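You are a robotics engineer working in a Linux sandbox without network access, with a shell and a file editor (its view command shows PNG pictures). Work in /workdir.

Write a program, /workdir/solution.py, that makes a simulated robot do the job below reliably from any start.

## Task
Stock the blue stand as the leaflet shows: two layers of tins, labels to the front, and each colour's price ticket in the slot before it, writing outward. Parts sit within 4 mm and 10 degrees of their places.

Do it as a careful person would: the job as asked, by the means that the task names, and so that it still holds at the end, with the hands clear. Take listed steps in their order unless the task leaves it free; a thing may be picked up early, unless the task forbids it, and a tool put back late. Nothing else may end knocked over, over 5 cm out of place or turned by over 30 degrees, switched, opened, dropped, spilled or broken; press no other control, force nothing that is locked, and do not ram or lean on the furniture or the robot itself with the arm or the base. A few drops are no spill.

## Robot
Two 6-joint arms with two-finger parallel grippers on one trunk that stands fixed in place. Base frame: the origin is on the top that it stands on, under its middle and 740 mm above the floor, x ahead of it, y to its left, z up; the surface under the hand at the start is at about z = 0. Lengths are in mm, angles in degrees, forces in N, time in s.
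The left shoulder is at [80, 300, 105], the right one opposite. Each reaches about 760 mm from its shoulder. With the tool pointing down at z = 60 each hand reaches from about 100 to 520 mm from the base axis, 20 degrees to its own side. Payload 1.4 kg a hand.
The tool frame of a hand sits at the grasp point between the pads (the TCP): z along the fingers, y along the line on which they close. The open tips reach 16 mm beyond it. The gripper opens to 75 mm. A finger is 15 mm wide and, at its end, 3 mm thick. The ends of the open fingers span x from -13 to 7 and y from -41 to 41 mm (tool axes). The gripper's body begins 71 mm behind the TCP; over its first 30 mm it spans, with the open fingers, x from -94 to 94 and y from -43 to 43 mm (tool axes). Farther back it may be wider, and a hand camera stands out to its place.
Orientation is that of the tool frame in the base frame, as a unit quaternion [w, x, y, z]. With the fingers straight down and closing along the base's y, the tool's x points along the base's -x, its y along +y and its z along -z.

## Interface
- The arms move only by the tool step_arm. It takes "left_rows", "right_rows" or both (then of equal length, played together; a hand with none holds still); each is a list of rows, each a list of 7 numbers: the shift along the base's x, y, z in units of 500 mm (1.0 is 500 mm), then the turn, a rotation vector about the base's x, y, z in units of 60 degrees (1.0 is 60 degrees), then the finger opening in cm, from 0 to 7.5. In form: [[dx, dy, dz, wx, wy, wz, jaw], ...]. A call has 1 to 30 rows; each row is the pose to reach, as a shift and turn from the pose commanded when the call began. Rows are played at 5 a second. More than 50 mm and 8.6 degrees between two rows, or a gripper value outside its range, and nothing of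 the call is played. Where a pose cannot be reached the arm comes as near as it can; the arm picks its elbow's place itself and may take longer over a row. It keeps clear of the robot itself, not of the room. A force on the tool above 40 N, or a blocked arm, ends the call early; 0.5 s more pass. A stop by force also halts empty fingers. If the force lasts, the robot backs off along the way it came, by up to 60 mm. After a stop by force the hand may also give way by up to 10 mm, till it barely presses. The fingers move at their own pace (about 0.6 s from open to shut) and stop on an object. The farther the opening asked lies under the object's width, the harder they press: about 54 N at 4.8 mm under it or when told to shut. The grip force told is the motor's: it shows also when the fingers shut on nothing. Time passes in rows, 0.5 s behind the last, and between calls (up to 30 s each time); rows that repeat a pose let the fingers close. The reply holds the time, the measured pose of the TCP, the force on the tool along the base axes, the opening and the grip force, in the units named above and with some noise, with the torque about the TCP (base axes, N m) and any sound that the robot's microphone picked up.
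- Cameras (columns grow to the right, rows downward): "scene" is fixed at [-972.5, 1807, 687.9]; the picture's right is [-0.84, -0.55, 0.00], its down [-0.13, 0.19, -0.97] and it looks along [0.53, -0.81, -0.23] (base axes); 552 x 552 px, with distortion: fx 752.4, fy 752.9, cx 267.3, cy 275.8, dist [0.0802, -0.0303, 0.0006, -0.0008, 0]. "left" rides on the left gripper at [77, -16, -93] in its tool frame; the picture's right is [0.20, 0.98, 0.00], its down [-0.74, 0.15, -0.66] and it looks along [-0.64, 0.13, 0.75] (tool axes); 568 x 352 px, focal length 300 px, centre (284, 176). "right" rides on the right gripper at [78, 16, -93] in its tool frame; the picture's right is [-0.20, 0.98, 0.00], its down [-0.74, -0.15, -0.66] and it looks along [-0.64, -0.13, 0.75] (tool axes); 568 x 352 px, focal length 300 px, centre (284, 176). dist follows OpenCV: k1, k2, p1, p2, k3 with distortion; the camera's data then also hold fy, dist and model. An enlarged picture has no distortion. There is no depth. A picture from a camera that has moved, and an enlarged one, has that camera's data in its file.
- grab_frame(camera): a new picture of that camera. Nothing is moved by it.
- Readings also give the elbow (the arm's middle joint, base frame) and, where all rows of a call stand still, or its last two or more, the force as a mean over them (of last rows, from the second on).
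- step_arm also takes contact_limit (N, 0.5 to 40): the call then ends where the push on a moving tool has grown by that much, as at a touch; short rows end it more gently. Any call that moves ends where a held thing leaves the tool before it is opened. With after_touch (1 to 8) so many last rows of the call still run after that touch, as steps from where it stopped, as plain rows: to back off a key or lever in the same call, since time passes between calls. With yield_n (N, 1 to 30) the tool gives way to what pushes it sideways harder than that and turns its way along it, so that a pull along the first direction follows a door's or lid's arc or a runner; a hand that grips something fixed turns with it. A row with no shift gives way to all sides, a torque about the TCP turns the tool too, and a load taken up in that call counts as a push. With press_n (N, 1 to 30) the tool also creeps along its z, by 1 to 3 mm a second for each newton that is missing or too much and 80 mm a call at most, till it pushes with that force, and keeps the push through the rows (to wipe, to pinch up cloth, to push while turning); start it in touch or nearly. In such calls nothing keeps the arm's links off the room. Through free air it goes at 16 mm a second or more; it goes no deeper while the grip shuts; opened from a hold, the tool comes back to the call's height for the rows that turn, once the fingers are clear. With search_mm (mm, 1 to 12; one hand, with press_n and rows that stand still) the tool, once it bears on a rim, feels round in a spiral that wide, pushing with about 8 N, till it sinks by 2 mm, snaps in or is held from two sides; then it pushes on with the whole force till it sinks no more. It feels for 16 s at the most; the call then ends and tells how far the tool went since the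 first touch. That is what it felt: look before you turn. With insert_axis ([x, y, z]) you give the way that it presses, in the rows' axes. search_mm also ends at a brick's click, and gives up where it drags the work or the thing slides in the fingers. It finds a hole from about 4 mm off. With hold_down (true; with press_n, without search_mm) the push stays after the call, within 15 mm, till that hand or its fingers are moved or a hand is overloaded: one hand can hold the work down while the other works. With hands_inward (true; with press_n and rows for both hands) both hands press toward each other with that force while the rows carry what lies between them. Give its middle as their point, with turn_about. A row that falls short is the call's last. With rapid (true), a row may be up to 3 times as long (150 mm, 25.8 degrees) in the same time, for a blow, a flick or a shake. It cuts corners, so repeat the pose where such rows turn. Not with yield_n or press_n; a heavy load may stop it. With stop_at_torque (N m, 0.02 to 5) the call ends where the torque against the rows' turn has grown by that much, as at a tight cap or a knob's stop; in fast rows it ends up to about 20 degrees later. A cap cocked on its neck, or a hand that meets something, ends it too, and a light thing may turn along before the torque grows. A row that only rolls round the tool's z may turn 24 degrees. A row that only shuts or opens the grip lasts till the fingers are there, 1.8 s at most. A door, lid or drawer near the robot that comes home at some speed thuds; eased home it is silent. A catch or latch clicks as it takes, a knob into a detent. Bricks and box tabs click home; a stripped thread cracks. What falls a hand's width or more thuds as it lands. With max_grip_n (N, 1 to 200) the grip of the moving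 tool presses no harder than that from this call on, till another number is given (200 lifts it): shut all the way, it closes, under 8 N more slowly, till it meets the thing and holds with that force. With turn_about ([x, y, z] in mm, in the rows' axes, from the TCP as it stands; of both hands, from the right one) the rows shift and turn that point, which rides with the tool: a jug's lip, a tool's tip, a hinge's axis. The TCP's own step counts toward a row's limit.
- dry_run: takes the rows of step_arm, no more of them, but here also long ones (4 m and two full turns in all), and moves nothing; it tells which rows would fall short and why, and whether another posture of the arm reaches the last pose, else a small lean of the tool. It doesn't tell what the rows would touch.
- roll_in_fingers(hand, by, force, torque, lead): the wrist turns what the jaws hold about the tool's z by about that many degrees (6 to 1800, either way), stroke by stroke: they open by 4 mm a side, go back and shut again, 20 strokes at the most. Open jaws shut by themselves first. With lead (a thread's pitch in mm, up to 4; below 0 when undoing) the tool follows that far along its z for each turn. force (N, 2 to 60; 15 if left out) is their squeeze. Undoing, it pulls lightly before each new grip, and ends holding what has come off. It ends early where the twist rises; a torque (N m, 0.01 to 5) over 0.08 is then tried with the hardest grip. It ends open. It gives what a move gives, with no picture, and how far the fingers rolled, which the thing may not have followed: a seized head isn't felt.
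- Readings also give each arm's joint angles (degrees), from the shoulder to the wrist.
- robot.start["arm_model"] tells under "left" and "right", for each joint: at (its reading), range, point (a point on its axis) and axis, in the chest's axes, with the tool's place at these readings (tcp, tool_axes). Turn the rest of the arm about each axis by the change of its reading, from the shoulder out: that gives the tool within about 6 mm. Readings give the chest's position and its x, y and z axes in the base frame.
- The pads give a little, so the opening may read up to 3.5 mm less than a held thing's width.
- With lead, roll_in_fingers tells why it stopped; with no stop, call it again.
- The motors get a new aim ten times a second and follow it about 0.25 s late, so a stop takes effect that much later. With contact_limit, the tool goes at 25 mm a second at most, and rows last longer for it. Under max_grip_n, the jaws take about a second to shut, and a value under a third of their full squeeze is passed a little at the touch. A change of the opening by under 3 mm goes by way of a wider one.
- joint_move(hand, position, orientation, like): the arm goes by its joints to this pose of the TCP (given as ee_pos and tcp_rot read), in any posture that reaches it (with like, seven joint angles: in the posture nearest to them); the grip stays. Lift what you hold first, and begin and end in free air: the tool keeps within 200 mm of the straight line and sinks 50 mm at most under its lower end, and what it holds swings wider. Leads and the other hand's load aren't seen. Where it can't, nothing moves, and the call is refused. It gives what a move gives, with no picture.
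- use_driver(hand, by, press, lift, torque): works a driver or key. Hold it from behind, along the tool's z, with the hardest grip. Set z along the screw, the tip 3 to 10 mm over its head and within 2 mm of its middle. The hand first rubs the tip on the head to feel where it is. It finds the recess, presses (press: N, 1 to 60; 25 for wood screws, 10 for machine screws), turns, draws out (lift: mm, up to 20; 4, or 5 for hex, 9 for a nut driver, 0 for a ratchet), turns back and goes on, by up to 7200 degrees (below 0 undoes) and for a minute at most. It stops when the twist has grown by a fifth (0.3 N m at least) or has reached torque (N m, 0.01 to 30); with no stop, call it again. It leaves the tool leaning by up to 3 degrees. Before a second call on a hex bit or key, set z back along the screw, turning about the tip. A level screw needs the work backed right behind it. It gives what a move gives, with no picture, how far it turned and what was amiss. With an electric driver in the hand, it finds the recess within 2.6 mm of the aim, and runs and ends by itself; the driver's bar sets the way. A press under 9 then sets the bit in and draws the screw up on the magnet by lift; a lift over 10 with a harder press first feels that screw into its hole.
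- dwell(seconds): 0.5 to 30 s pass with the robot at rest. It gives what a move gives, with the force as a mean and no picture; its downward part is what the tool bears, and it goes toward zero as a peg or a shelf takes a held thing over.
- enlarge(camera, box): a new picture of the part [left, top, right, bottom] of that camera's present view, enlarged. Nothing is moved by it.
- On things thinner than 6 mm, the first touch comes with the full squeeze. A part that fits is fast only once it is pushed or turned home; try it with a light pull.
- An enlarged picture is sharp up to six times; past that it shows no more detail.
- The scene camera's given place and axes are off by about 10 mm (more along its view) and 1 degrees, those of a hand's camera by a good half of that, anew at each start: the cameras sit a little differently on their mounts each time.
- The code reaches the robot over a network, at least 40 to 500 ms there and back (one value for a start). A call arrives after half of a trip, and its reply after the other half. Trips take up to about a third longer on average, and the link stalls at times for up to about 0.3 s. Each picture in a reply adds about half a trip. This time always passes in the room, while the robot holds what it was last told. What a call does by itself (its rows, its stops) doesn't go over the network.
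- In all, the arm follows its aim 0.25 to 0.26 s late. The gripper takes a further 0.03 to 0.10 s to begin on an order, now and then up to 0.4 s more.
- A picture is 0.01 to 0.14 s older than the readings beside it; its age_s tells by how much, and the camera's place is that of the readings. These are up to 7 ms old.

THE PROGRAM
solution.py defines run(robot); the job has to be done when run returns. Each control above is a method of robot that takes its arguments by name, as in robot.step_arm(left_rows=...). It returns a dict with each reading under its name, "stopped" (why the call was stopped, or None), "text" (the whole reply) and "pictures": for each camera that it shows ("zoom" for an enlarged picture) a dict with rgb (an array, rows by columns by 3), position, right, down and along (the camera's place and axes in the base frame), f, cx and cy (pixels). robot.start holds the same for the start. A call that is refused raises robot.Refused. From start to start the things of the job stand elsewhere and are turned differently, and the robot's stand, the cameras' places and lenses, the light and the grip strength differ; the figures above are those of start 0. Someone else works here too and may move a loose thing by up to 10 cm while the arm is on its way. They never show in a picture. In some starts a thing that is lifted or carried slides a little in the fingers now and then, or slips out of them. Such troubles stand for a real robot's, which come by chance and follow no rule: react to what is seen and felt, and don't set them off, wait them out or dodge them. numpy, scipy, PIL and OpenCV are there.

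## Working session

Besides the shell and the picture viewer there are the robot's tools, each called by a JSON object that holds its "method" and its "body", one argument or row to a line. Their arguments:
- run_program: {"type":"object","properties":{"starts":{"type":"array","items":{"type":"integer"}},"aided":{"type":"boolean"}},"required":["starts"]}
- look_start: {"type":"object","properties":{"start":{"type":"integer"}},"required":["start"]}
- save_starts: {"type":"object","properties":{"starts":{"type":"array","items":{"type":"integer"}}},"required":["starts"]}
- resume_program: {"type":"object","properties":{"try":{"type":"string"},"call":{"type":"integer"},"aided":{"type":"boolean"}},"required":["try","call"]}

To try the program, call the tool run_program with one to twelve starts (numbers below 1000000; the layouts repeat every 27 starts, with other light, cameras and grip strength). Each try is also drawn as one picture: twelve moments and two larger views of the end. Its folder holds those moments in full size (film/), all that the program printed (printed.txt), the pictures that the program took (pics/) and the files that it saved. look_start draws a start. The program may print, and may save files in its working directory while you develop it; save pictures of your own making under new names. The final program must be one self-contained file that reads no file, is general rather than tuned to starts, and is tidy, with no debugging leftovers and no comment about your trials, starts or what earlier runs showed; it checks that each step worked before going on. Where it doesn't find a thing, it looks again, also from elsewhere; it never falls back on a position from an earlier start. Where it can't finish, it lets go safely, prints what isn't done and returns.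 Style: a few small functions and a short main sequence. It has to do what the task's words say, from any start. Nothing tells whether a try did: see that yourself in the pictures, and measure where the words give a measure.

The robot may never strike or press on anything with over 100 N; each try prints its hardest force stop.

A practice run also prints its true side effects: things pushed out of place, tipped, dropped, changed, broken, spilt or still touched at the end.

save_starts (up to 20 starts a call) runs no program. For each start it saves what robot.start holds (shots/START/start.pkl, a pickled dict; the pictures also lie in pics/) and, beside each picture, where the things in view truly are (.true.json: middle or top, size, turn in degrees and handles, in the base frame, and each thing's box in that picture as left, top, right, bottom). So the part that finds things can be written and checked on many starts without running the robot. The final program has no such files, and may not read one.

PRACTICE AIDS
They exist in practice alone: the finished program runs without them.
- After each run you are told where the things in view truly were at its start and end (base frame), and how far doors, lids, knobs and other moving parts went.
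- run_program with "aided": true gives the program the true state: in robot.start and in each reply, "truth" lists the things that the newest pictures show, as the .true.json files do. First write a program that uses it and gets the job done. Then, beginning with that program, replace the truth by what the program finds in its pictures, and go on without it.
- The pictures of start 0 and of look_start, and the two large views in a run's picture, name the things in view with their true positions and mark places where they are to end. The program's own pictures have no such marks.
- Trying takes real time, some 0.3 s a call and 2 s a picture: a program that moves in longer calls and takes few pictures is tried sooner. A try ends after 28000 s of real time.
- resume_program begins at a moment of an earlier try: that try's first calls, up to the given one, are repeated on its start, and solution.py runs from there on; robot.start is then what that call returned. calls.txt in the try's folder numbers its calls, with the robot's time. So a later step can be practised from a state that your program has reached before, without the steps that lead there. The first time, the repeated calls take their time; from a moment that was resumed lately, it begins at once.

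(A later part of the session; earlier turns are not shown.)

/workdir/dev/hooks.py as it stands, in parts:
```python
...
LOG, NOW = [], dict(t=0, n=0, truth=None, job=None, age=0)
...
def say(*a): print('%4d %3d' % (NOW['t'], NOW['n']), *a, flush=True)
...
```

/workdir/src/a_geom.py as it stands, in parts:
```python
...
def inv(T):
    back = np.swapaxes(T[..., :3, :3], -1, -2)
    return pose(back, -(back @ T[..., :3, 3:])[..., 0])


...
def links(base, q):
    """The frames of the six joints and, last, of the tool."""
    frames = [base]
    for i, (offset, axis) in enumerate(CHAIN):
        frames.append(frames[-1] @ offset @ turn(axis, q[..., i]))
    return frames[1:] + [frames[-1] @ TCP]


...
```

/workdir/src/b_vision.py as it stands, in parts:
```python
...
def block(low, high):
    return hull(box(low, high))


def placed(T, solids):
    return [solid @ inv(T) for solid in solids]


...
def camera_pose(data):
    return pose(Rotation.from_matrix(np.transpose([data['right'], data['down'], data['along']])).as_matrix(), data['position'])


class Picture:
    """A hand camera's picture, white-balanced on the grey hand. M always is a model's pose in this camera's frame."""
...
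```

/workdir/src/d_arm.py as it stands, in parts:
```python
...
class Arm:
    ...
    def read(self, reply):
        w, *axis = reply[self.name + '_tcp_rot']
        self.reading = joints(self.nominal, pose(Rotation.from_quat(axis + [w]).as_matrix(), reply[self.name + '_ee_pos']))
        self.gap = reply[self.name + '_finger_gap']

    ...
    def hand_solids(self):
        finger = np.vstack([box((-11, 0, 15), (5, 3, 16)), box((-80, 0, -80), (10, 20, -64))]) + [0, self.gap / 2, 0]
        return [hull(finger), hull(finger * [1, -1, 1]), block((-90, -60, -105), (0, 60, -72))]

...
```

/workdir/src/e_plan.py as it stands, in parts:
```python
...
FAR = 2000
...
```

```bash
cd /workdir; cat src/c_things.py src/d_arm.py
```

```text
# ---------------------------------------------------------------- tins and tickets (the front of each faces its -x)

COLOURS = 'green', 'red', 'yellow', 'orange'  # from left to right, as on the leaflet
HUES, SATURATIONS = np.array([150, 2, 46, 27]), np.array([.25, .55, .62, .62])
TINTS = np.array([(-1, .6, .4), (1, -.6, -.4), (.4, .6, -1), (1, -.5, -.5)])
TIN_HALF, TIN_RADIUS, LABEL_RADIUS, LABEL_HALF, TRAY = 43.75, 26.9, 26.6, 40, 4
LEVELS = np.array([TRAY, FLOOR, FLOOR + 2 * TIN_HALF]) + TIN_HALF  # of a tin's middle: tray, first and second layer
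AROUND = np.arange(0, 360, 5) * DEG
PULL_TURNS = np.array([-70, -29, 0, 31]) * DEG  # of each kind's ring pull against its label
PULL_SIDE = [(15.5, 2), (14.3, 5.5), (11, 8.6), (2, 9.3), (-4, 8.6), (-10, 7.2), (-15, 4.8), (-19, 1.5)]
PULL = outline(np.array([(x, s * y, 40.5) for s in (1, -1) for x, y in PULL_SIDE[::s]]), 3)
PANELS = (-154.7, -87.5, -19.5, 32), (90.4, 146, -19, 3.8)  # white fields of a label: azimuths, heights


def kinds(rgb):
    """For each colour the kind that it belongs to, or -1."""
    hue, saturation, value = cv2.cvtColor(rgb.reshape(1, -1, 3), cv2.COLOR_RGB2HSV)[0].T
    off = abs((hue[:, None] - HUES + 180) % 360 - 180)
    kind = off.argmin(1)
    return np.where((saturation > SATURATIONS[kind]) & (value > 25) & (off.min(1) < 30), kind, -1).reshape(rgb.shape[:-1])


def wall(azimuth, z, radius=LABEL_RADIUS):
    azimuth, z = np.broadcast_arrays(azimuth, z)
    return np.stack([-radius * np.cos(azimuth), -radius * np.sin(azimuth), z], -1)


def ring(azimuths, z, radius=LABEL_RADIUS):
    return np.c_[wall(azimuths, z, radius), wall(azimuths + np.pi / 2, 0, 1)]


def seam(azimuth, zs):
    return np.c_[wall(azimuth, zs), np.tile([0, 0, 1], (len(zs), 1))]


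def facing(points, eye):
    """The cosine at which points on a tin's wall are seen."""
    return ((eye - points) * points * [1, 1, 0]).sum(-1) / norm(eye - points) / LABEL_RADIUS


def on_stand(T):
    return abs(T[0, 3]) < 60 and abs(T[1, 3]) < WALL_Y


def yaw(T):
    return np.arctan2(T[1, 0], T[0, 0])


def grips(depth, tilts, azimuths):
    """Tool poses in a thing's frame, by tilt and azimuth."""
    return shift(z=depth) @ grip(np.array(azimuths) * DEG, np.array(tilts)[:, None] * DEG)


class Thing:
    def __init__(self, kind, T):
        self.kind, self.pose = kind, T

    def solids(self):
        return placed(self.pose, [self.SOLID])

    def sits(self, kind, place, mm=2.5, degrees=6):
        off = to_vector(inv(place) @ self.pose)
        return self.kind == kind and norm(off[:2]) < mm and abs(off[2]) < 4 and norm(off[3:]) < degrees * DEG

    def fit(self, picture, prior, covariance, blockers):
        """Find the pose near the prior one; tells whether the picture bears it out."""
        def edges_at(M):
            edges = self.edges(picture, M)
            return edges[picture.unhidden(apply(M, edges[:, :3]), blockers, 2)]
        M = inv(picture.camera) @ prior
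        M, _, good = refine(picture, seek(picture, M, edges_at, covariance), edges_at, M, covariance, (4, 3, 2))
        self.quality = good.sum(), good.mean()
        if good.sum() > 25 and good.mean() > .5:
            self.pose = picture.camera @ M
            return True
        return False


class Tin(Thing):
    SOLID = hull([wall(AROUND[::6], z, 27.5) for z in (-TIN_HALF, TIN_HALF)])
    SKIN = wall(*grid(AROUND[::9], [-TIN_HALF, 0, TIN_HALF]).T, 27.5)
    GRIPS = grips(TIN_HALF - 22, [-50, -30, -15, 0, 10, 20, 28, 36, 50], np.arange(0, 360, 10))
    GRIP_COSTS = np.array([8, 2.5, 1.2, .6, .2, 0, .4, 1.2, 8])[:, None]
    TURNS, WIDTH, OPENING = 36, 53, 75

    def at_rest(self):
        """The nearest pose in which it stands upright."""
        x, y, z = self.pose[:3, 3]
        return shift(x, y, LEVELS[1 + (z > 100)] if on_stand(self.pose) else LEVELS[0]) @ turn(2, yaw(self.pose))

    def way_out(self, T, solids):
        """Shifts that lead from resting at T into free air: on the stand forward first, and off a lone neighbour."""
        if not on_stand(T):
            return np.array([(0, 0, 6), (0, 0, 35), (0, 0, 70), (0, 0, 105)])
        left, right = distance(solids, T[:3, 3] + [(0, 38, -30), (0, -38, -30)]) < 0
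        aside = 10 * (int(right) - int(left))
        if T[2, 3] < 100:
            return np.array([(0, 0, 6), (-22, aside, 9), (-22, aside, 55), (-22, aside, 102)])
        return np.array([(0, 0, 5), (-22, aside, 9), (-48, aside, 14), (-72, aside, 25)])

    def edges(self, picture, M):
        eye, tint = inv(M)[:3, 3], TINTS[self.kind]
        rims = [ring(AROUND, s * (TIN_HALF - .4), TIN_RADIUS) for s in (1, -1)]
        plain = [rim[(facing(rim[:, :3], eye) < 0) == (s * eye[2] > TIN_HALF)] for rim, s in zip(rims, (1, -1))]
        if norm(eye[:2]) > .3 * norm(eye):
            middle, half = np.arctan2(-eye[1], -eye[0]), np.arccos(LABEL_RADIUS / norm(eye[:2]))
            plain += [seam(middle + s * half, np.arange(-38, 39, 3)) for s in (1, -1)]
        label = [tinted(ring(AROUND, s * LABEL_HALF), -s * tint) for s in (1, -1)]
        for left, right, low, high in PANELS:
            azimuths, zs = np.linspace(left, right, 12)[1:-1] * DEG, np.arange(low + 2, high - 1, 2)
            label += [tinted(ring(azimuths, high), tint), tinted(ring(azimuths, low), -tint),
                      tinted(seam(left * DEG, zs), tint), tinted(seam(right * DEG, zs), -tint)]
        label = np.vstack(label)
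        pull = (PULL.reshape(-1, 3) @ turn(2, PULL_TURNS[self.kind])[:3, :3].T).reshape(-1, 6)
        over_rim = pull[:, :3] + (eye - pull[:, :3]) * 3.3 / max(eye[2] - 40.5, .1)
        return np.vstack([tinted(np.vstack(plain), 0), label[facing(label[:, :3], eye) > .25],
                          tinted(pull[norm(over_rim[:, :2]) < 24], (0, .3, .7))])


def find_lids(picture, z):
    """Where round lids show at this height: a ring filter on the picture's plan view."""
    camera, ahead = picture.camera[:3, 3], picture.camera[:3, 2]
    if camera[2] < z + 40:
        return []
    corner = camera[:2] + ahead[:2] * min((camera[2] - z) / max(-ahead[2], .1), 250) - 240
    points = apply(inv(picture.camera), grid(corner[0] + np.arange(480), corner[1] + np.arange(480), [z])).reshape(480, 480, 3)
    coarse = points[2::4, 2::4]
    shown = np.kron(picture.unhidden(coarse, picture.hand) & (norm(coarse) < min(2.4 * (camera[2] - z), 450)), np.ones((4, 4)))
    down, right = np.gradient(cv2.GaussianBlur(np.log(sample(picture.rgb, picture.pixels(points)) + 25), (0, 0), .7), axis=(0, 1))
    grain = ((down + 1j * right) ** 2).sum(-1)
    offsets = np.arange(-29, 30)[:, None] + 1j * np.arange(-29, 30)
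    hoop = np.clip(2.2 - abs(abs(offsets) - 26), 0, 1)
    cover = fftconvolve(shown, hoop, 'same') / hoop.sum()
    score = fftconvolve(grain / (abs(grain) + .004) * shown, hoop * np.exp(-2j * np.angle(offsets)), 'same').real
    score *= (cover > .7) / np.maximum(cover, .7) / hoop.sum()
    return [shift(*(corner + at), z - TIN_HALF) for at in np.argwhere((score == maximum_filter(score, 41)) & (score > .4))]


def detail(image):
    return cv2.GaussianBlur(image, (0, 0), 1) - cv2.GaussianBlur(image, (0, 0), 5)


def match_pull(picture, M):
    """How well the lid matches a ring pull turned by each of the angles AROUND."""
    drawn = np.zeros((91, 91), np.float32)
    cv2.fillPoly(drawn, [np.rint(45 + 2 * PULL[:, 1::-1]).astype(np.int32)], 1)
    cv2.ellipse(drawn, (45, 58), (12, 13), 0, 0, 360, 0, -1)
    cv2.circle(drawn, (45, 26), 5, 0, -1)
    span = np.arange(-26.5, 27, .5)
    lid = sample(picture.rgb[..., 2], picture.pixels(apply(M, grid(span, span, [40.5]))).reshape(len(span), len(span), 2))
    lid, drawn = np.tanh(8 * detail(np.log(lid + 20))), detail(drawn)
    turned = [cv2.warpAffine(drawn, cv2.getRotationMatrix2D((45, 45), angle / DEG, 1), (91, 91)) for angle in AROUND]
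    return np.array([cv2.matchTemplate(lid, one, cv2.TM_CCORR).max() for one in turned]) / abs(drawn).sum()


def read_tin(picture, T, blockers):
    """The tin that stands at T: its kind from the label's colour, its turn from the ring pull. None if unclear."""
    M = inv(picture.camera) @ T
    points = wall(*grid(AROUND, np.arange(0, 39, 4)).T)
    points = apply(M, points[facing(points, inv(M)[:3, 3]) > .25])
    points = points[picture.unhidden(points, blockers, 2)]
    if len(points) < 30 or picture.unhidden(apply(M, PULL[:, :3]), blockers).mean() < .85:
        return None
    votes = np.bincount(kinds(sample(picture.rgb, picture.pixels(points))) + 1, minlength=5)[1:]
    match = match_pull(picture, M)
    if votes.max() < max(.15 * len(points), .75 * votes.sum()) or match.max() < .35:
        return None
    tin = Tin(votes.argmax(), T @ turn(2, AROUND[match.argmax()] - PULL_TURNS[votes.argmax()]))
    return tin if tin.fit(picture, tin.pose, spread(2, 2, 2, .4, .4, 3), blockers) else None


# ---------------------------------------------------------------- an arm: its calibration, its shape and its moves

class Trouble(Exception):
    pass


# What is calibrated: the arm's base in the world (6), joint offsets (6), the camera's seat (6),
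# how the joints give under the hand's weight (6), and a tin's weight as a share of the hand's (1).
USUAL = np.r_[np.zeros(18), np.array([0, 1.7, 1.3, 2.3, 5.7, 2]) * DEG / 1000, .25]
DOUBT = np.r_[40, 80, 1.5, np.array([.5, .6, 4, .1, .8, .8, 3, 3, 3]) * DEG, 6, 6, 6, np.full(3, .6 * DEG),
              np.array([.1, 1.5, 1.5, 3, 3, 3]) * DEG / 1000, .15]
WOBBLE = spread(.7, .7, .7, .2, .2, .2)  # of the camera, about its calibrated pose
PLAY = np.array([.13, .25, .16, .23, .31, .15]) * DEG  # by which friction keeps each joint behind its aim
SAG = np.array([0, 0, 0, 0, 0, 0]) * DEG / 1000  # of each joint per mm of a tin's lever
PARKED = np.array([0, -45, 90, 90, 0, 0]) * DEG

FINGER = [(x, r, z, r) for z, r, xs in ((13, 2.5, (-8, 2)), (0, 3, (-14, 4)), (-15, 4, (-20, 5)), (-30, 6, (-28, -10, 5)),
                                        (-48, 8, (-45, -20, 4)), (-68, 11, (-78, -50, -22, 5))) for x in xs]
HAND = [(x, y, -90, 12) for x in (-76, -44, -12) for y in (-31, 0, 31)] + [
    (-44, 0, -115, 32), (-44, 0, -166, 34), (-85, 0, -118, 20), (85, -18, -103, 19), (35, -9, -120, 10)]
FOREARM = np.array([(0, 0, 0, 55), (0, 0, 85, 45), (0, 0, 170, 45)])
JOINT_BOX = np.array([(0, 0, 0, 50), (-65, 0, 74, 42), (-55, 0, 30, 40)])


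def levers(frames, point):
    """The lever of a weight at this point of the tool about each joint."""
    at = apply(frames[-1], [point])[..., 0, :]
    return np.stack([(np.cross(at - F[..., :3, 3], [0, 0, -1]) * F[..., :3, axis]).sum(-1)
                     for F, (_, axis) in zip(frames, CHAIN)], -1)


def wobble(M):
    """The camera's wobble as a covariance of the pose M of what it sees."""
    carry = to_vector(inv(M) @ from_vector(np.eye(6) * 1e-5) @ M).T * 1e5
    return carry @ WOBBLE @ carry.T


class Arm:
    """Angles and poses are the true ones, in the world's frame, unless they are called readings or aims."""

    def __init__(self, robot, name):
        self.robot, self.name, self.side = robot, name, 1 if name == 'left' else -1
        self.nominal = shift(60, 300 * self.side, 105)
        self.held, self.hold, self.jaw, self.picture = None, None, 75, None
        self.sights, self.params, self.covariance, self.touch_up = [], USUAL, np.eye(len(USUAL)), np.eye(4)
        self.read(robot.start)
        self.aim = self.reading
        self.seat = inv(links(self.nominal, self.reading)[-1]) @ camera_pose(robot.start['pictures'][name])

    def read(self, reply):
        w, *axis = reply[self.name + '_tcp_rot']
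        self.reading = joints(self.nominal, pose(Rotation.from_quat(axis + [w]).as_matrix(), reply[self.name + '_ee_pos']))
        self.gap = reply[self.name + '_finger_gap']

    @property
    def load(self):
        return float(isinstance(self.held, Tin))

    @property
    def base(self):
        return self.touch_up @ self.base_for(self.params)

    @property
    def mount(self):
        return self.seat @ from_vector(self.params[12:18])

    @property
    def angles(self):
        return self.reading + self.error(self.reading + self.params[6:12], self.load, self.params)

    @property
    def tool(self):
        return links(self.base, self.angles)[-1]

    def base_for(self, params):
        return from_vector(params[..., :6]) @ shift(-305, 50) @ self.nominal

    def error(self, angles, load, params):
        """How far the joints truly are beyond their readings."""
        frames = links(self.nominal, angles)
        weight = levers(frames, (-44, 0, -110)) + params[..., 24:] * load * levers(frames, (0, 0, 20))
        return params[..., 6:12] + params[..., 18:24] * weight

    def misfit(self, readings, loads, Ms):
        """How the stand's expected poses differ from the seen ones, and the derivatives by the parameters."""
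        params = self.params + np.vstack([0 * DOUBT, np.diag(DOUBT) * 1e-4])[:, None]
        angles = readings + self.error(readings + params[..., 6:12], loads, params)
        cameras = links(self.base_for(params), angles)[-1] @ self.seat @ from_vector(params[..., 12:18])
        off = to_vector(inv(cameras @ Ms))
        return off[0], (off[1:] - off[0]).transpose(1, 2, 0) * 1e4

    def calibrate(self):
        readings, loads, Ms, weights = map(np.array, zip(*self.sights))
        for _ in range(3 if len(Ms) < 20 else 1):
            off, J = self.misfit(readings, loads, Ms)
            trust = weights / (1 + off[:, None] @ weights @ off[..., None] / 20)
            self.covariance = np.linalg.inv(np.eye(len(USUAL)) + (J.transpose(0, 2, 1) @ trust @ J).sum(0))
            slope = (self.params - USUAL) / DOUBT + (off[:, None] @ trust @ J).sum(0)[0]
            self.params = self.params - self.covariance @ slope * DOUBT

    def snap(self, things):
        """A picture. Where it shows the stand, that improves the calibration and sets the arm right hereabouts."""
        data = self.robot.grab_frame(camera=self.name)['pictures'][self.name]
        self.reading, self.touch_up = joints(self.nominal, camera_pose(data) @ inv(self.seat)), np.eye(4)
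        self.picture = picture = Picture(data, self.tool @ self.mount, placed(inv(self.mount), self.hand_solids()))
        M = inv(picture.camera)
        J = self.misfit(self.reading[None], self.load, M)[1][0]
        doubt = J @ self.covariance @ J.T + wobble(M)
        M, information, good = fit_stand(picture, doubt, blockers(picture, things))
        if good.sum() > 40 and good.mean() > .55:
            weight = np.linalg.inv(4 * np.linalg.inv(information + 1e-3 * np.linalg.inv(doubt)) + wobble(M))
            self.sights.append((self.reading, [self.load], M, weight))
            self.calibrate()
            self.touch_up = inv(self.tool @ self.mount @ M)
            picture.camera = inv(M)
        return picture

    def hand_solids(self):
        finger = np.vstack([box((-11, 0, 15), (5, 3, 16)), box((-80, 0, -80), (10, 20, -64))]) + [0, self.gap / 2, 0]
        return [hull(finger), hull(finger * [1, -1, 1]), block((-90, -60, -105), (0, 60, -72))]

    def spheres(self, angles, gap, carried=np.zeros((0, 3))):
        """Middles and radii of spheres that cover the arm from the elbow on, with what it carries."""
        frames, finger = links(self.base, angles), np.array(FINGER) + [0, gap / 2, 0, 0]
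        hand = np.vstack([finger, finger * [1, -1, 1, 1], np.array(HAND) * [1, self.side, 1, 1]])
        parts = (frames[2], FOREARM), (frames[3], JOINT_BOX), (frames[-1], hand)
        middles = [apply(F, part[:, :3]) for F, part in parts] + [apply(frames[-1], carried)]
        return np.concatenate(middles, -2), np.r_[FOREARM[:, 3], JOINT_BOX[:, 3], hand[:, 3], np.zeros(carried.shape[-2])]

    def margin(self, angles):
        return np.minimum(margin(angles), margin(angles - self.params[6:12]))

    def reach(self, T, pivot=None):
        """Angles for tool poses. Those out of reach lean outward about the pivot as little as will do."""
        pivot = (T[..., :3, 3] if pivot is None else pivot)[..., None, :]
        out = pivot - self.base[:3, 3]
        frame = pose(np.eye(3), pivot) @ turn(2, np.arctan2(out[..., 1], out[..., 0]))
        angles = joints(self.base, frame @ turn(1, -np.arange(0, 25, 3) * DEG) @ inv(frame) @ T[..., None, :, :])
        first = np.minimum(self.margin(angles), 2.5).argmax(-1)
        return np.take_along_axis(angles, first[..., None, None], -2)[..., 0, :]

    def play(self, aims, **options):
        start, T = links(self.nominal, self.aim)[-1], links(self.nominal, aims)[-1]
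        rows = np.c_[(T - start)[:, :3, 3] / 500, to_vector(T @ inv(start))[:, 3:] / (60 * DEG), [self.jaw / 10] * len(T)]
        reply = self.robot.step_arm(**{self.name + '_rows': rows.tolist()}, **options)
        self.read(reply)
        self.aim = self.reading if reply['stopped'] else aims[-1]
        if self.held:
            self.held.pose = self.tool @ inv(self.hold)
        if reply['stopped']:
            raise Trouble(reply['stopped'])

    def follow(self, path, pace=28, touching=False):
        """Go through these angles, easing in and out and leading each joint by its play and its sag."""
        path = np.vstack([self.angles, path])
        path = np.vstack([np.linspace(a, b, 8, endpoint=False) for a, b in zip(path, path[1:])] + [path[-1]])
        tools = links(self.base, path)[-1]
        steps = to_vector(inv(tools[:-1]) @ tools[1:])
        arc = np.r_[0, np.cumsum(np.maximum(norm(steps[:, :3]), 330 * norm(steps[:, 3:])) + 1e-9)]
        calls = int(arc[-1] / pace / 28) + 1
        share = np.linspace(0, 1, int(arc[-1] / pace / calls) + 3)
        for call in range(calls):
            along = arc[-1] * (call + share ** 2 * (3 - 2 * share)) / calls
            angles = np.transpose([np.interp(along, arc, column) for column in path.T])
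            lead = PLAY * np.tanh(np.diff(angles, axis=0) / (.004 * DEG))
            lead -= SAG * self.load * levers(links(self.nominal, angles[1:]), (0, 0, 20))
            self.play(angles[1:] - self.error(angles[1:], self.load, self.params) + lead)
            if not touching:
                self.aim = self.reading + lead[-1] + np.clip((self.aim - self.reading - lead[-1]) / 2, -.1 * DEG, .1 * DEG)

    def settle(self, T, within, tries=4):
        """Bring the TCP this near to its place."""
        for _ in range(tries):
            if norm((self.tool - T)[:3, 3]) < within:
                return
            self.follow(joints(self.base, T), 4)
        if norm((self.tool - T)[:3, 3]) > 4:
            raise Trouble('the hand does not get to its place')

    def set_jaw(self, opening, **options):
        if opening != self.jaw:
            self.jaw = opening
            self.play(self.aim[None], **options)


def blockers(picture, things, but=None):
    """What may hide something in the picture, in the camera's frame."""
    near = [t for t in things if t is not but and norm(t.pose[:3, 3] - picture.camera[:3, 3]) < 600]
    return picture.hand + placed(inv(picture.camera), [solid for thing in near for solid in thing.solids()])
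```

```bash
cd /workdir; cat src/e_plan.py src/f_job.py dev/hooks.py dev/mk.sh dev/lib.py dev/fake.py
```

```text
# ---------------------------------------------------------------- keeping clear of the room, and planning

FAR = 2000
ROOM = [block((-FAR, -FAR, -FAR), (FAR, FAR, 2)),  # the table, its side and back walls, the next display and its leaflet
        block((-FAR, -FAR, 0), (FAR, -526, FAR)), block((405, -FAR, 0), (FAR, FAR, FAR)),
        block((-180, 545, 0), (FAR, FAR, 150)), block((125, 590, 0), (FAR, FAR, 380)),
        hull(prism([(115, 0), (115, 95), (270, 355), (410, 355), (410, 0)], -225, 225)),  # the leaflet and the stand
        block((-81, -240, 0), (75, 240, 21)), block((60, -240, 0), (75, 240, 97))] + BLUE_SOLIDS[4:]
GOODS = block((-FAR, -FAR, 0), (FAR, FAR, 93))  # free moves stay above all that may stand on the table
UNSEEN = [block((-FAR, -FAR, 0), (FAR, FAR, 130)), block((-FAR, -FAR, 0), (FAR, -410, FAR)),
          block((80, -FAR, 0), (FAR, FAR, 320)), block((-FAR, 500, 0), (FAR, FAR, FAR))]  # till the stand is found


def obstacles(arm, things, but=None):
    """The room, the things, the camera post, this arm's foot and the other arm, parked."""
    robot = [block((-60, -60, 0), (60, 60, FAR)), block((10, 300 * arm.side - 50, 0), (110, 300 * arm.side + 50, 150)),
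             block((-170, -300 * arm.side - 70, 0), (130, -300 * arm.side + 70, 540)),
             block((60, -300 * arm.side - 70, 235), (255, -300 * arm.side + 70, 540))]
    return (ROOM + placed(arm.base @ inv(arm.nominal), robot) + ([] if arm.sights else UNSEEN)
            + [solid for thing in things if thing is not but and thing is not arm.held for solid in thing.solids()])


def clearance(arm, angles, solids, gap, *carried):
    middles, radii = arm.spheres(angles, gap, *carried)
    return distance(solids, middles) - radii


def route(arm, goal, solids):
    """A clear path to the goal angles: straight if that will do, else a curve bent by two control points."""
    carried = [apply(inv(arm.hold), arm.held.SKIN)] if arm.held else []
    share = np.linspace(0, 1, 26)[:, None]
    straight, gap = arm.angles + share * (goal - arm.angles), max(arm.gap, arm.jaw)
    first, last = clearance(arm, straight[[0, -1]], solids, gap, *carried).min(-1)
    needed = np.minimum(np.minimum(first + 60 * share, last + 60 * (1 - share)) - 1, 22)[:, 0]
    bends, scatter = np.zeros((1, 2, 6)), np.array([12, 16, 16, 20, 20, 25]) * DEG
    for _ in range(9):
        paths = straight + 3 * share * (1 - share) * ((1 - share) * bends[:, :1] + share * bends[:, 1:])
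        short = np.maximum(needed - clearance(arm, paths, solids, gap, *carried).min(-1),
                           3 * (min(2, *arm.margin(straight[[0, -1]])) - arm.margin(paths))).clip(0)
        order = np.argsort(short.sum(1) + short.max(1) * 5 + 20 * norm(bends).sum(1))
        if short[order[0]].max() < 3:
            return paths[order[0]]
        best = bends[order[:5]]
        scatter = scatter if len(bends) == 1 else .55 * scatter + .45 * best.std(0)
        bends = np.r_[best[:1], best.mean(0) + scatter * RNG.normal(size=(50, 2, 6))]
    return None


def travel(arm, goal, things):
    """Go to the goal angles through free air, if need be by way of a high posture."""
    solids = obstacles(arm, things) + [GOODS]
    for high in [None] + [np.r_[swing, -25 * DEG, 80 * DEG, 80 * DEG, 0, goal[5]] for swing in (arm.angles[0], goal[0])]:
        path = None if high is None else route(arm, high, solids)
        if path is not None:
            arm.follow(path)
        path = route(arm, goal, solids)
        if path is not None:
            return arm.follow(path)
    raise Trouble('there is no clear way')


def best_view(arm, targets, weights, things, taken, far):
    """Angles, unlike those taken, from which the camera sees most of the weighted targets; and which it sees."""
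    angles = RNG.uniform([-80, -55, 30, 110, -45, -108], [80, 50, 135, 190, 45, 108], (4000, 6)) * DEG
    angles[:, 3] -= angles[:, 1] + angles[:, 2]
    tools = links(arm.base, angles)[-1]
    usable = (arm.margin(angles) > 4) & (tools[:, 2, 3] > 130)
    angles, cameras = angles[usable], tools[usable] @ arm.mount
    points = apply(inv(cameras), targets)
    seen = (norm(points) < far) & (cameras[:, None, 2, 3] - targets[:, 2] > .55 * norm(points))
    seen &= arm.picture.inside(arm.picture.pixels(points), 30)
    seen[seen] = arm.picture.unhidden(points[seen], placed(inv(arm.mount), arm.hand_solids()), 20)
    score = seen @ weights * np.prod([1 - np.exp(-2 * norm(angles - one) ** 2) for one in taken], 0)
    order = np.argsort(-score)[:400]
    clear = clearance(arm, angles[order], obstacles(arm, things) + [GOODS], arm.gap).min(-1) > 28
    return angles[order[clear.argmax()]] if clear.any() else PARKED, seen[order[clear.argmax()]]


def ways(arm, thing, T, holds, solids):
    """For a thing at rest at T with the tool at holds in its frame: the angles along which the
    open hand leaves it, and those along which the hand takes it away. Both begin at the grasp."""
    tools = T @ holds
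    rise = max(55, 125 - T[2, 3] - thing.GRIPS[0, 0, 2, 3])
    shifts = np.vstack([[0, 0, 0], thing.way_out(T, solids)])
    foot = T[..., None, :3, 3] + shifts - [0, 0, 30]
    return (arm.reach(shift(z=np.array([0, 15, 35, rise])) @ tools[..., None, :, :]),
            arm.reach(shift(*shifts.T) @ tools[..., None, :, :], foot))


def grip_costs(arm, thing, T, holds, solids, spare):
    """How awkward it is to take or leave the thing at T with each hold; infinite where it cannot be done."""
    costs = np.full(holds.shape[:-2], np.inf)
    near = arm.margin(joints(arm.base, shift(z=np.array([-3, 9])) @ (T @ holds)[..., None, :, :])).min(-1)
    able = near > spare / 2
    if able.any():
        empty, laden = ways(arm, thing, T, holds[able], solids)
        room = clearance(arm, empty[:, [0, 2, 3]], solids, thing.OPENING).min((1, 2))
        laden_room = clearance(arm, laden[:, 1:], solids, thing.WIDTH, apply(inv(holds[able]), thing.SKIN)[:, None])
        laden_room[..., -len(thing.SKIN):] += 8
        room = np.minimum(room, laden_room.min((1, 2)))
        fit = (room > spare) & (arm.margin(np.concatenate([empty, laden], 1)).min(1) > spare / 2)
        costs[able] = np.where(fit, 6 * np.exp(-room.clip(0) / 5) + 3 * np.exp(-near[able] / 4), np.inf)
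    return costs


class Plan:
    """The cheapest way to bring a thing to its place, if need be by setting it down at spots and taking it anew."""

    def __init__(self, arms, thing, place, spots, things):
        self.arms, self.thing, self.things, self.spots = arms, thing, things, [place] + spots
        tables = np.array([[self.costs(arm, T, thing.GRIPS) for T in self.spots] for arm in arms])
        tables = np.stack([np.roll(tables, -k, -1) for k in range(thing.TURNS)], 2)  # arm, spot, turn, tilt, azimuth
        self.to_go = np.full(tables.shape[1:3], np.inf)
        for _ in range(4):
            self.to_go[0, 0] = 0
            self.held_costs = 4 + thing.GRIP_COSTS + (tables + self.to_go[..., None, None]).min((1, 2))
            self.to_go = (tables + self.held_costs[:, None, None]).min((0, 3, 4))
        self.to_go[0, 0] = 0

    def costs(self, arm, T, holds, spare=4):
        return grip_costs(arm, self.thing, T, holds, obstacles(arm, self.things, self.thing), spare)

    def taking(self):
        """The whole cost, and the arm and hold with which to take the thing where it is."""
        costs = self.held_costs + [self.costs(arm, self.thing.pose, self.thing.GRIPS) for arm in self.arms]
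        costs += RNG.uniform(0, .05, costs.shape)
        arm, tilt, azimuth = np.unravel_index(costs.argmin(), costs.shape)
        return costs.min(), self.arms[arm], self.thing.GRIPS[tilt, azimuth]

    def leaving(self, arm):
        """Where to set the thing down, as the arm holds it now."""
        turns = turn(2, np.arange(self.thing.TURNS) * 2 * np.pi / self.thing.TURNS)
        costs = self.to_go + [self.costs(arm, T, turns @ arm.hold, 1) for T in self.spots]
        if np.isinf(costs.min()):
            raise Trouble('there is nowhere to set it down')
        spot, k = np.unravel_index(costs.argmin(), costs.shape)
        return self.spots[spot] @ turns[k]


# ---------------------------------------------------------------- the job

TRAYS = grid(np.arange(-170, 200, 40), np.arange(270, 490, 40), [91])


class Job:
    def __init__(self, robot):
        self.arms, self.things = [Arm(robot, name) for name in ('left', 'right')], []

    def all(self, shape, kind=None):
        return [t for t in self.things if isinstance(t, shape) and kind in (None, t.kind)]

    def go(self, arm, angles, jaw=None):
        """Move one arm; the other is parked first."""
        for other in self.arms:
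            if other is not arm and abs(other.angles - PARKED).max() > 8 * DEG:
                travel(other, PARKED, self.things)
        arm.set_jaw(arm.jaw if jaw is None else jaw)
        travel(arm, angles, self.things)

    def discover(self, picture, levels):
        """Add the tins in the picture that are not known yet."""
        lids = [T for z in levels for T in find_lids(picture, z + TIN_HALF)
                if on_stand(T) == (z > LEVELS[0]) and abs(T[1, 3]) < 530]
        new = [Tin(None, T) for T in lids if all(norm((t.pose - T)[:3, 3]) > 12 for t in self.things)]
        for lid in new:
            tin = read_tin(picture, lid.pose, blockers(picture, self.things + new, lid))
            if tin:
                self.things[:] = [t for t in self.things if norm((t.pose - tin.pose)[:3, 3]) > 45] + [tin]

    def survey(self, arm, targets, views, far, done=lambda: False):
        """Look at the targets from various sides."""
        weights, taken = np.ones(len(targets)), []
        while len(taken) < views and not done():
            angles, seen = best_view(arm, targets, weights, self.things, taken, far)
            taken.append(angles)
            weights[seen] *= .4
            self.go(arm, angles, 8)
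            picture = arm.snap(self.things)
            if len(arm.sights) > 4:
                self.discover(picture, LEVELS[:1])

    def take(self, arm, thing, hold):
        """Look again from just above the thing, grip it and lift it clear. False if it is not where it was."""
        before, solids = thing.pose, obstacles(arm, self.things, thing)
        self.go(arm, ways(arm, thing, before, hold, solids)[0][-1], thing.OPENING)
        picture = arm.snap(self.things)
        if not thing.fit(picture, thing.at_rest(), spread(3, 3, 2, .5, .5, 4), blockers(picture, self.things, thing)):
            self.things.remove(thing)
        self.discover(picture, [thing.at_rest()[2, 3]])
        if thing not in self.things or not thing.sits(thing.kind, before, 7, 10):
            return False
        empty, laden = ways(arm, thing, thing.pose, hold, solids)
        arm.follow(empty[-2::-1], 10)
        arm.settle(thing.pose @ hold, 1)
        arm.set_jaw(0)
        if abs(arm.gap - thing.WIDTH) > 4:
            raise Trouble('the grip missed')
        arm.held, arm.hold = thing, inv(thing.pose) @ arm.tool
        arm.hold = arm.hold @ shift(y=inv(arm.hold)[1, 3])
        arm.follow(laden[1:], 14)
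        return True

    def check_hold(self, arm):
        """See how the held thing lies in the fingers."""
        picture, thing = arm.snap(self.things), arm.held
        for doubt in spread(2, 2, 3, 2, 2, 3), spread(7, 7, 10, 9, 9, 8):
            if thing.fit(picture, arm.tool @ inv(arm.hold), doubt, picture.hand):
                arm.hold = inv(thing.pose) @ arm.tool
                return

    def leave(self, arm, plan):
        """Set the held thing down where the plan says, let go, and see where it came to rest."""
        thing, solids, T = arm.held, obstacles(arm, self.things), None
        for _ in range(4):
            earlier, T = T, plan.leaving(arm)
            if earlier is not None and np.allclose(earlier, T):
                break
            self.go(arm, ways(arm, thing, T, arm.hold, solids)[1][-1])
            self.check_hold(arm)
        shifts = thing.way_out(T, solids)
        arm.follow(ways(arm, thing, T, arm.hold, solids)[1][-2:1:-1], 12)
        arm.settle(shift(*shifts[1]) @ T @ arm.hold, 1.5)
        self.check_hold(arm)
        arm.follow(joints(arm.base, shift(*shifts[0]) @ T @ arm.hold), 5)
        arm.settle(shift(*shifts[0]) @ T @ arm.hold, .6)
        arm.follow(joints(arm.base, shift(z=-2) @ T @ arm.hold), 2.5, touching=True)
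        hold, arm.held, thing.pose = arm.hold, None, T
        arm.set_jaw(thing.OPENING)
        arm.follow(ways(arm, thing, T, hold, solids)[0][1:], 12)
        picture = arm.snap(self.things)
        if not thing.fit(picture, T, spread(2.5, 2.5, 1, .5, .5, 4), blockers(picture, self.things, thing)):
            self.things.remove(thing)

    def fill(self, shape, kind, place, later):
        """Bring a thing of this kind to its place; later are the places that are still free."""
        for _ in range(10):
            if any(thing.sits(kind, place) for thing in self.all(shape)):
                return
            loose = [t for t in self.all(shape, kind) if not t.pose[2, 3] < place[2, 3] - 40 or not on_stand(t.pose)]
            started = [t for t in loose if on_stand(t.pose) and any(norm((t.pose - T)[:3, 3]) < 27 for T in [place] + later)]
            options = []
            for thing in started or [t for t in loose if not on_stand(t.pose)]:
                spots = [T for T in later + [thing.at_rest()] if not any(
                    t is not thing and norm((t.pose - T)[:3, 3]) < 50 for t in self.things)]
                plan = Plan(self.arms, thing, place, spots, self.things)
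                cost, arm, hold = plan.taking()
                options.append((cost - (place[2, 3] < 100) * abs((thing.pose - place)[1, 3]) / 30, plan, arm, hold))
            cost, plan, arm, hold = min(options, key=lambda option: option[0])
            if np.isinf(cost):
                raise Trouble('no way')
            if self.take(arm, plan.thing, hold):
                self.leave(arm, plan)
        raise Trouble('gave up')


def wake(arm):
    """From wherever the hand is: up, a little inward, and into the parked posture."""
    swing, raised = arm.angles[0], shift(z=30) @ arm.tool
    higher = shift(*(raised[:3, 3] + (-25 * np.cos(swing), -25 * np.sin(swing), 60))) @ grip(swing, 25 * DEG)
    arm.follow([joints(arm.base, raised), joints(arm.base, higher), np.r_[swing, np.array([-25, 85, 80, 0, 0]) * DEG]])
    arm.follow(PARKED)


def run(robot):
    job = Job(robot)
    for arm in job.arms:
        wake(arm)
    for arm in job.arms:
        job.survey(arm, grid([-80, -20, 60], np.linspace(-260, 260, 11), [20]), 9, 520)
        job.survey(arm, TRAYS * [1, arm.side, 1], 8, 330, lambda: sum(t.pose[1, 3] * arm.side > 0 for t in job.things) >= 8)
    middle = np.mean([arm.base[1, 3] for arm in job.arms])
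    columns = sorted(range(8), key=lambda k: -abs((3.5 - k) * PITCH - middle))
    for z in LEVELS[1:]:
        places = [shift(0, (3.5 - k) * PITCH, z) for k in columns]
        for i, k in enumerate(columns):
            job.fill(Tin, k // 2, places[i], places[i + 1:])
    for arm in job.arms:
        job.go(arm, PARKED)


# ---- development hooks
import pickle, time, traceback
np.set_printoptions(precision=1, suppress=True, linewidth=200)
LOG, NOW = [], dict(t=0, n=0, truth=None, job=None, age=0)
class Spy:
    def __init__(s, robot): s.r, s.start, s.Refused = robot, robot.start, robot.Refused
    def __getattr__(s, name):
        def call(**k):
            NOW['n'] += 1; o = getattr(s.r, name)(**k); NOW['t'] = o.get('t', NOW['t'])
            if name == 'grab_frame':
                t = o.get('truth'); NOW['truth'] = t['things'] if isinstance(t, dict) else t
            else: NOW['o'] = {a: b for a, b in o.items() if a not in ('pictures', 'truth')}
            if o.get('stopped'): say('STOP', o['stopped'])
            return o
        return call
def say(*a): print('%4d %3d' % (NOW['t'], NOW['n']), *a, flush=True)
def brief(T): return '(%.1f %.1f %.1f y%.1f t%.1f)' % (*T[:3, 3], yaw(T) / DEG, np.arccos(min(T[2, 2], 1)) / DEG)
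def wrap(cls, name):
    def deco(g):
        f = getattr(cls, name); setattr(cls, name, lambda *a, **k: g(f, *a, **k))
    return deco
@wrap(Job, '__init__')
def _(f, s, robot): f(s, robot); NOW['job'] = s
@wrap(Arm, 'snap')
def _(f, s, things):
    n = len(s.sights); p = f(s, things); p.n = NOW['n']
    LOG.append(dict(e='snap', n=NOW['n'], t=NOW['t'], arm=s.name, reading=s.reading, params=s.params, camera=p.camera, tool=s.tool, mount=s.mount, seat=s.seat, gap=s.gap, sight=s.sights[-1] if len(s.sights) > n else None,
                    touch=s.touch_up, held=s.held and s.held.kind, hold=s.hold, truth=NOW['truth'], things=[(type(t).__name__, t.kind, t.pose) for t in things]))
    return p
@wrap(Arm, 'play')
def _(f, s, aims, **k):
    before = s.reading, s.aim
    try: f(s, aims, **k)
    finally: LOG.append(dict(e='play', n=NOW['n'], arm=s.name, before=before, aims=aims, reading=s.reading, load=s.load, o=NOW.get('o'), tool=s.tool))
@wrap(Thing, 'fit')
def _(f, s, picture, prior, cov, bl):
    r = f(s, picture, prior, cov, bl)
    LOG.append(dict(e='fit', n=picture.n, shape=type(s).__name__, kind=s.kind, prior=prior, pose=s.pose, ok=r, q=s.quality, held=any(a.held is s for a in NOW['job'].arms), cov=cov))
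    return r
@wrap(Job, 'take')
def _(f, s, arm, thing, hold):
    b = thing.pose; r = f(s, arm, thing, hold)
    say('take', arm.name[0], type(thing).__name__, COLOURS[thing.kind], brief(b), 'tilt %.0f' % (np.arcsin(-hold[2, 0]) / DEG), r, 'gap', arm.gap); return r
@wrap(Job, 'check_hold')
def _(f, s, arm):
    b = arm.hold; r = f(s, arm); say('   hold', to_vector(inv(b) @ arm.hold @ np.eye(4))[:0], to_vector(b @ inv(arm.hold)) / np.repeat([1, DEG], 3), np.round(arm.held.quality, 2), 'touch', (arm.tool - inv(arm.touch_up) @ arm.tool)[:3, 3]); return r
@wrap(Job, 'leave')
def _(f, s, arm, plan):
    t = arm.held; r = f(s, arm, plan); say('   left at', brief(t.pose), np.round(t.quality, 2), 'OK' if t.sits(t.kind, plan.spots[0]) else 'not home', '' if t in s.things else 'LOST'); return r
@wrap(Job, 'survey')
def _(f, s, arm, *a, **k):
    r = f(s, arm, *a, **k); say('survey', arm.name, len(arm.sights), 'sights', [len(s.all(Tin, k)) for k in range(4)], arm.base[:3, 3], arm.params[7:12] / DEG, arm.params[12:15]); return r
_run = run
def run(robot):
    try: _run(Spy(robot))
    except Exception: traceback.print_exc(limit=-4); print(traceback.format_exc(limit=-4)[-900:])
    say('cpu %.0f' % time.process_time()); pickle.dump(LOG, open('log.pkl', 'wb'))
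cd /workdir; cat src/[a-z]_*.py > solution.py; [ "$1" = final ] || cat dev/hooks.py >> solution.py; python3 -m py_compile solution.py; rm -rf __pycache__; wc -l solution.py
import sys;sys.path.insert(0,'/workdir/dev')
from util import *
import time
for f in sorted(glob.glob('/workdir/src/[a-z]_*.py')): exec(compile(open(f).read(),f,'exec'))
def fingers(gap):
    v = np.vstack([box((-11, 0, 15), (5, 3, 16)), box((-88, 0, -80), (14, 22, -62))]) + [0, gap / 2, 0]
    return [v, v * [1, -1, 1]]
BASE={'left':shift(60,300,105),'right':shift(60,-300,105)}
def draw(pic,M,edges,ok=None,k=2,im=None):
    if im is None: im=cv2.resize(pic.rgb.clip(0,255).astype(np.uint8),None,fx=k,fy=k,interpolation=cv2.INTER_CUBIC)
    for i,u in enumerate(pic.pixels(apply(M,edges[:,:3]))):
        if abs(u).max()<3000: cv2.circle(im,tuple(np.round(((u+.5)*k-.5)*8).astype(int)),8,(0,255,0) if ok is None or len(ok)!=len(edges) or ok[i] else (255,0,0),-1,cv2.LINE_AA,3)
    return im
KIND={'sardine tin':0,'chili sardine tin':1,'corned beef tin':2,'meat loaf tin':3}
def things(L):
    T={}
    for e in L:
        t=e['truth'];t=t['things'] if isinstance(t,dict) else t
        for a in t or []: T[tuple(a['centre'])]=a
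    return list(T.values())
def cam_of(e,x):
    k=4+12*(e['arm']=='right');mt=e['mount']@from_vector(x[k+6:k+12]);S=shift(*x[:3])@turn(2,x[3])
    C=S@inv(e['M']) if 'M' in e else links(BASE[e['arm']],e['q']+x[k:k+6])[-1]@mt
    return C,mt
# planner test without pictures: python3 dev/fake.py starts...
from lay import *
TR=[(0,-84,-370,-35),(0,64,-454,-22),(1,-82,-287,-28),(1,-8,-328,-23),(1,-9,-412,69),(2,-84,-452,-21),(3,66,-286,33),(3,66,-370,50)]
TL=[(0,-59,445,22),(0,84,359,59),(1,-65,280,45),(2,84,275,-61),(2,9,319,-9),(2,89,441,4),(3,14,402,-17),(3,-62,364,14)]
def full(s):
    sy,T=layout(s);out=[]
    for tp,sg in ((TR,-1),(TL,1)):
        tp=np.array(tp,float);A=[t for t in T if t.pose[1,3]*sg>0];z=np.array([complex(*t.pose[:2,3]) for t in A]);w=tp[:,1]+1j*tp[:,2];best=None
        for a in np.arange(-15,16,1.):
            r=np.exp(1j*a*DEG)
            for i in np.nonzero(tp[:,0]==A[0].kind)[0]:
                p=(w-w[i])*r+z[0];e=sum(abs(p[tp[:,0]==t.kind]-zz).min() for t,zz in zip(A,z))
                if best is None or e<best[0]: best=e,p,a
        out+=[Tin(int(k),shift(p.real,p.imag,47.75)@turn(2,(y+best[2])*DEG)) for (k,_,_,y),p in zip(tp,best[1])]
    return sy,out
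class R: pass
def make(s,seed=0):
    rg=np.random.default_rng(s+100*seed);sy,tins=full(s);rb=R();rb.start=pickle.load(open(f'shots/{s}/start.pkl','rb'));job=Job(rb);job.things=tins;st=dict(rows=0,ops=[],minc=99)
    for arm in job.arms:
        arm.params=USUAL.copy();arm.params[:2]=-5+rg.normal()*10,-sy-50+rg.normal()*7;arm.params[9:12]=rg.normal(size=3)*2.5*DEG;arm.sights=[1];arm.reading=arm.aim=PARKED
        def play(aims,arm=arm,**o):
            T=links(arm.nominal,np.vstack([arm.aim,aims]))[-1];d=to_vector(inv(T[:-1])@T[1:]);assert norm(d[:,:3]).max()<50 and norm(d[:,3:]).max()<8.6*DEG and len(aims)<=30,(norm(d[:,:3]).max(),norm(d[:,3:]).max()/DEG,len(aims))
            arm.reading=arm.aim=aims[-1];st['rows']+=len(aims)+4;arm.gap=max(arm.jaw,53 if not hasattr(job,'cur') else job.cur.WIDTH)
            if arm.held: arm.held.pose=arm.tool@inv(arm.hold)
        arm.play=play;arm.snap=lambda things:type('P',(),dict(hand=[],camera=np.eye(4)))
    job.discover=lambda *a:None
    take=job.take
    def tk(arm,thing,hold):
        job.cur=thing;st['ops'].append('%s%s%d'%('grYO'[thing.kind],arm.name[0].upper(),round(np.arcsin(hold[:3,0]@[0,0,-1])/DEG)));return take(arm,thing,hold)
    job.take=tk
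    return job,st,sy
Thing.fit=lambda *a:True
if __name__=='__main__':
  for s in map(int,sys.argv[1:]):
    job,st,sy=make(s);t0=time.time()
    try:
        middle=np.mean([arm.base[1,3] for arm in job.arms]);columns=sorted(range(8),key=lambda k:-abs((3.5-k)*PITCH-middle))
        for z in LEVELS[1:]:
            places=[shift(0,(3.5-k)*PITCH,z) for k in columns]
            for i,k in enumerate(columns): job.fill(Tin,k//2,places[i],places[i+1:]);st['ops'][-1]+=','
        r='ok'
    except Trouble as e: r='FAIL %s col %d z %d'%(e,k,z)
    print(s,sy,r,len(st['ops']),'%ds cpu %ds'%(st['rows']/5,time.time()-t0),' '.join(st['ops']),flush=True)
```

```bash
cd /workdir; python3 - <<'E'
import re
p='src/d_arm.py';s=open(p).read()
s=s.replace("""        self.held, self.hold, self.jaw, self.picture = None, None, 75, None
""","""        self.held, self.hold, self.jaw = None, None, 75
""")
s=s.replace("""        self.seat = inv(links(self.nominal, self.reading)[-1]) @ camera_pose(robot.start['pictures'][name])
""","""        self.seat = inv(links(self.nominal, self.reading)[-1]) @ camera_pose(robot.start['pictures'][name])
        self.develop(robot.start['pictures'][name])
""")
s=s.replace("""    def snap(self, things):""","""    def develop(self, data):
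        self.picture = Picture(data, self.tool @ self.mount, placed(inv(self.mount), self.hand_solids()))
        return self.picture

    def snap(self, things):""")
s=s.replace("""        self.picture = picture = Picture(data, self.tool @ self.mount, placed(inv(self.mount), self.hand_solids()))
""","""        picture = self.develop(data)
""")
open(p,'w').write(s)
p='dev/hooks.py';s=open(p).read()
s=s.replace("def say(*a): print('%4d %3d' % (NOW['t'], NOW['n']), *a, flush=True)","SAY = open('say.txt', 'w')\ndef say(*a): print('%4d %3d' % (NOW['t'], NOW['n']), *a, flush=True, file=SAY)")
s=s.replace("except Exception: traceback.print_exc(limit=-4); print(traceback.format_exc(limit=-4)[-900:])","except Exception: say(traceback.format_exc()); print(traceback.format_exc(limit=-2)[-400:])")
open(p,'w').write(s)
p='src/e_plan.py';s=open(p).read()
s=s.replace("block((-180, 545, 0), (FAR, FAR, 150))","block((-180, 528, 0), (FAR, FAR, 150))")
open(p,'w').write(s)
E
sh dev/mk.sh; ls runs/011_*|head -20; cat dev/lay.py dev/util.py
```

```text
1045 solution.py
runs/011_start0:
calls.txt
film
film.png
log.pkl
pics
printed.txt
solution.py

runs/011_start14:
calls.txt
film
film.png
log.pkl
pics
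printed.txt
solution.py

runs/011_start2:
calls.txt
from lib import *
# complete layouts (stand frame) from the saved truths
STANDY={}
def layout(s):
    T={}
    for f in glob.glob(f'shots/{s}/pics/*.true.json'):
        t=json.load(open(f));t=t['things'] if isinstance(t,dict) else t
        for a in t: T[tuple(a['centre'])]=a
    tin=[a for a in T.values() if 'tin' in a['name']];ymin=min(a['centre'][1] for a in tin);sy=round((ymin+455)/50)*50
    out=[Tin(KIND[a['name']],shift(a['centre'][0]-310,a['centre'][1]-sy,47.75)@turn(2,(a['yaw']+90)*DEG)) for a in tin]
    return sy,out
if __name__=='__main__':
    for s in [0,2,3,5,12,14]:
        sy,T=layout(s);print(s,sy,[(t.kind,*t.pose[:2,3].astype(int).tolist(),round(yaw(t.pose)/DEG)) for t in sorted(T,key=lambda t:(t.pose[1,3]>0,t.kind,yaw(t.pose)))])
import json,glob,numpy as np,cv2,sys,os,pickle
from PIL import Image
sys.path.insert(0,'/workdir/dev')
from tile import tile
np.set_printoptions(precision=2,suppress=True,linewidth=200)
def load(f):
    f=f.replace('.png','').replace('.json','')
    p=json.load(open(f+'.json'))
    p={k:(np.array(v) if isinstance(v,list) else v) for k,v in p.items()}
    p['rgb']=np.array(Image.open(f+'.png').convert('RGB'));return p
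def proj(p,X):
    d=np.array(X,float)-p['position'];z=d@p['along']
    return np.stack([p['cx']+p['f']*(d@p['right'])/z,p['cy']+p['f']*(d@p['down'])/z],-1)
def ray(p,u,v):
    return p['along']+(u-p['cx'])/p['f']*p['right']+(v-p['cy'])/p['f']*p['down']
def onz(p,u,v,z):
    d=ray(p,u,v);return p['position']+d*(z-p['position'][2])/d[2]
def tri(obs):
    A=np.zeros((3,3));b=np.zeros(3)
    for p,u,v in obs:
        d=ray(p,u,v);d/=np.linalg.norm(d);M=np.eye(3)-np.outer(d,d);A+=M;b+=M@p['position']
    return np.linalg.solve(A,b)
def save(im,f): Image.fromarray(np.ascontiguousarray(im)).save(f)
```

{"method": "run_program", "body": {
  "starts": [0],
  "aided": true
}}

```text
start 0: the program ran to its end; ended at 15 s after 7 calls; force stops 0; side effects: none; picture: runs/012_start0/film.png
truly, at the start (base frame, mm): sardine tin middle [209.0, -417.0, 48.0], turned -124.0 degrees; sardine tin middle [226.0, 406.0, 48.0], turned -68.0 degrees; sardine tin middle [359.0, -499.0, 48.0], turned -111.0 degrees; sardine tin middle [368.0, 318.0, 48.0], turned -32.0 degrees; price ticket middle [156.0, -61.0, 29.0], turned -72.0 degrees; chili sardine tin middle [285.0, -374.0, 48.0], turned -112.0 degrees; chili sardine tin middle [210.0, -334.0, 48.0], turned -117.0 degrees; chili sardine tin middle [285.0, -458.0, 48.0], turned -20.0 degrees; chili sardine tin middle [220.0, 241.0, 48.0], turned -45.0 degrees; price ticket middle [94.0, 128.0, 29.0], turned -72.0 degrees; corned beef tin middle [368.0, 235.0, 48.0], turned -151.0 degrees; corned beef tin middle [293.0, 279.0, 48.0], turned -100.0 degrees; corned beef tin middle [375.0, 400.0, 48.0], turned -86.0 degrees; price ticket middle [188.0, -156.0, 29.0], turned -72.0 degrees; meat loaf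 tin middle [357.0, -331.0, 48.0], turned -56.0 degrees; meat loaf tin middle [299.0, 362.0, 48.0], turned -107.0 degrees
truly, at the end (base frame, mm): sardine tin middle [209.0, -417.0, 48.0], turned -124.0 degrees; sardine tin middle [226.0, 406.0, 48.0], turned -68.0 degrees; sardine tin middle [359.0, -499.0, 48.0], turned -111.0 degrees; sardine tin middle [368.0, 318.0, 48.0], turned -32.0 degrees; price ticket middle [156.0, -61.0, 29.0], turned -72.0 degrees; chili sardine tin middle [285.0, -374.0, 48.0], turned -112.0 degrees; chili sardine tin middle [210.0, -334.0, 48.0], turned -117.0 degrees; chili sardine tin middle [285.0, -458.0, 48.0], turned -20.0 degrees; chili sardine tin middle [220.0, 241.0, 48.0], turned -45.0 degrees; price ticket middle [94.0, 128.0, 29.0], turned -72.0 degrees; corned beef tin middle [368.0, 235.0, 48.0], turned -151.0 degrees; corned beef tin middle [210.0, -499.0, 48.0], turned -110.0 degrees; corned beef tin middle [293.0, 279.0, 48.0], turned -100.0 degrees; corned beef tin middle [375.0, 400.0, 48.0], turned -86.0 degrees; price ticket middle [188.0, -156.0, 29.0], turned -72.0 degrees; meat loaf tin middle [357.0, -331.0, 48.0], turned -56.0 degrees
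Traceback (most recent call last):
  File "solution.py", line 46, in from_vector
    return pose(Rotation.from_rotvec(v[..., 3:]).as_matrix(), v[..., :3])
                ~~~~~~~~~~~~~~~~~~~~^^^^^^^^^^^^
  File "scipy/spatial/transform/_rotation.pyx", line 1280, in scipy.spatial.transform._rotation.Rotation.from_rotvec
ValueError: Expected `rot_vec` to have shape (3,) or (N, 3), got (26, 1, 3)
```

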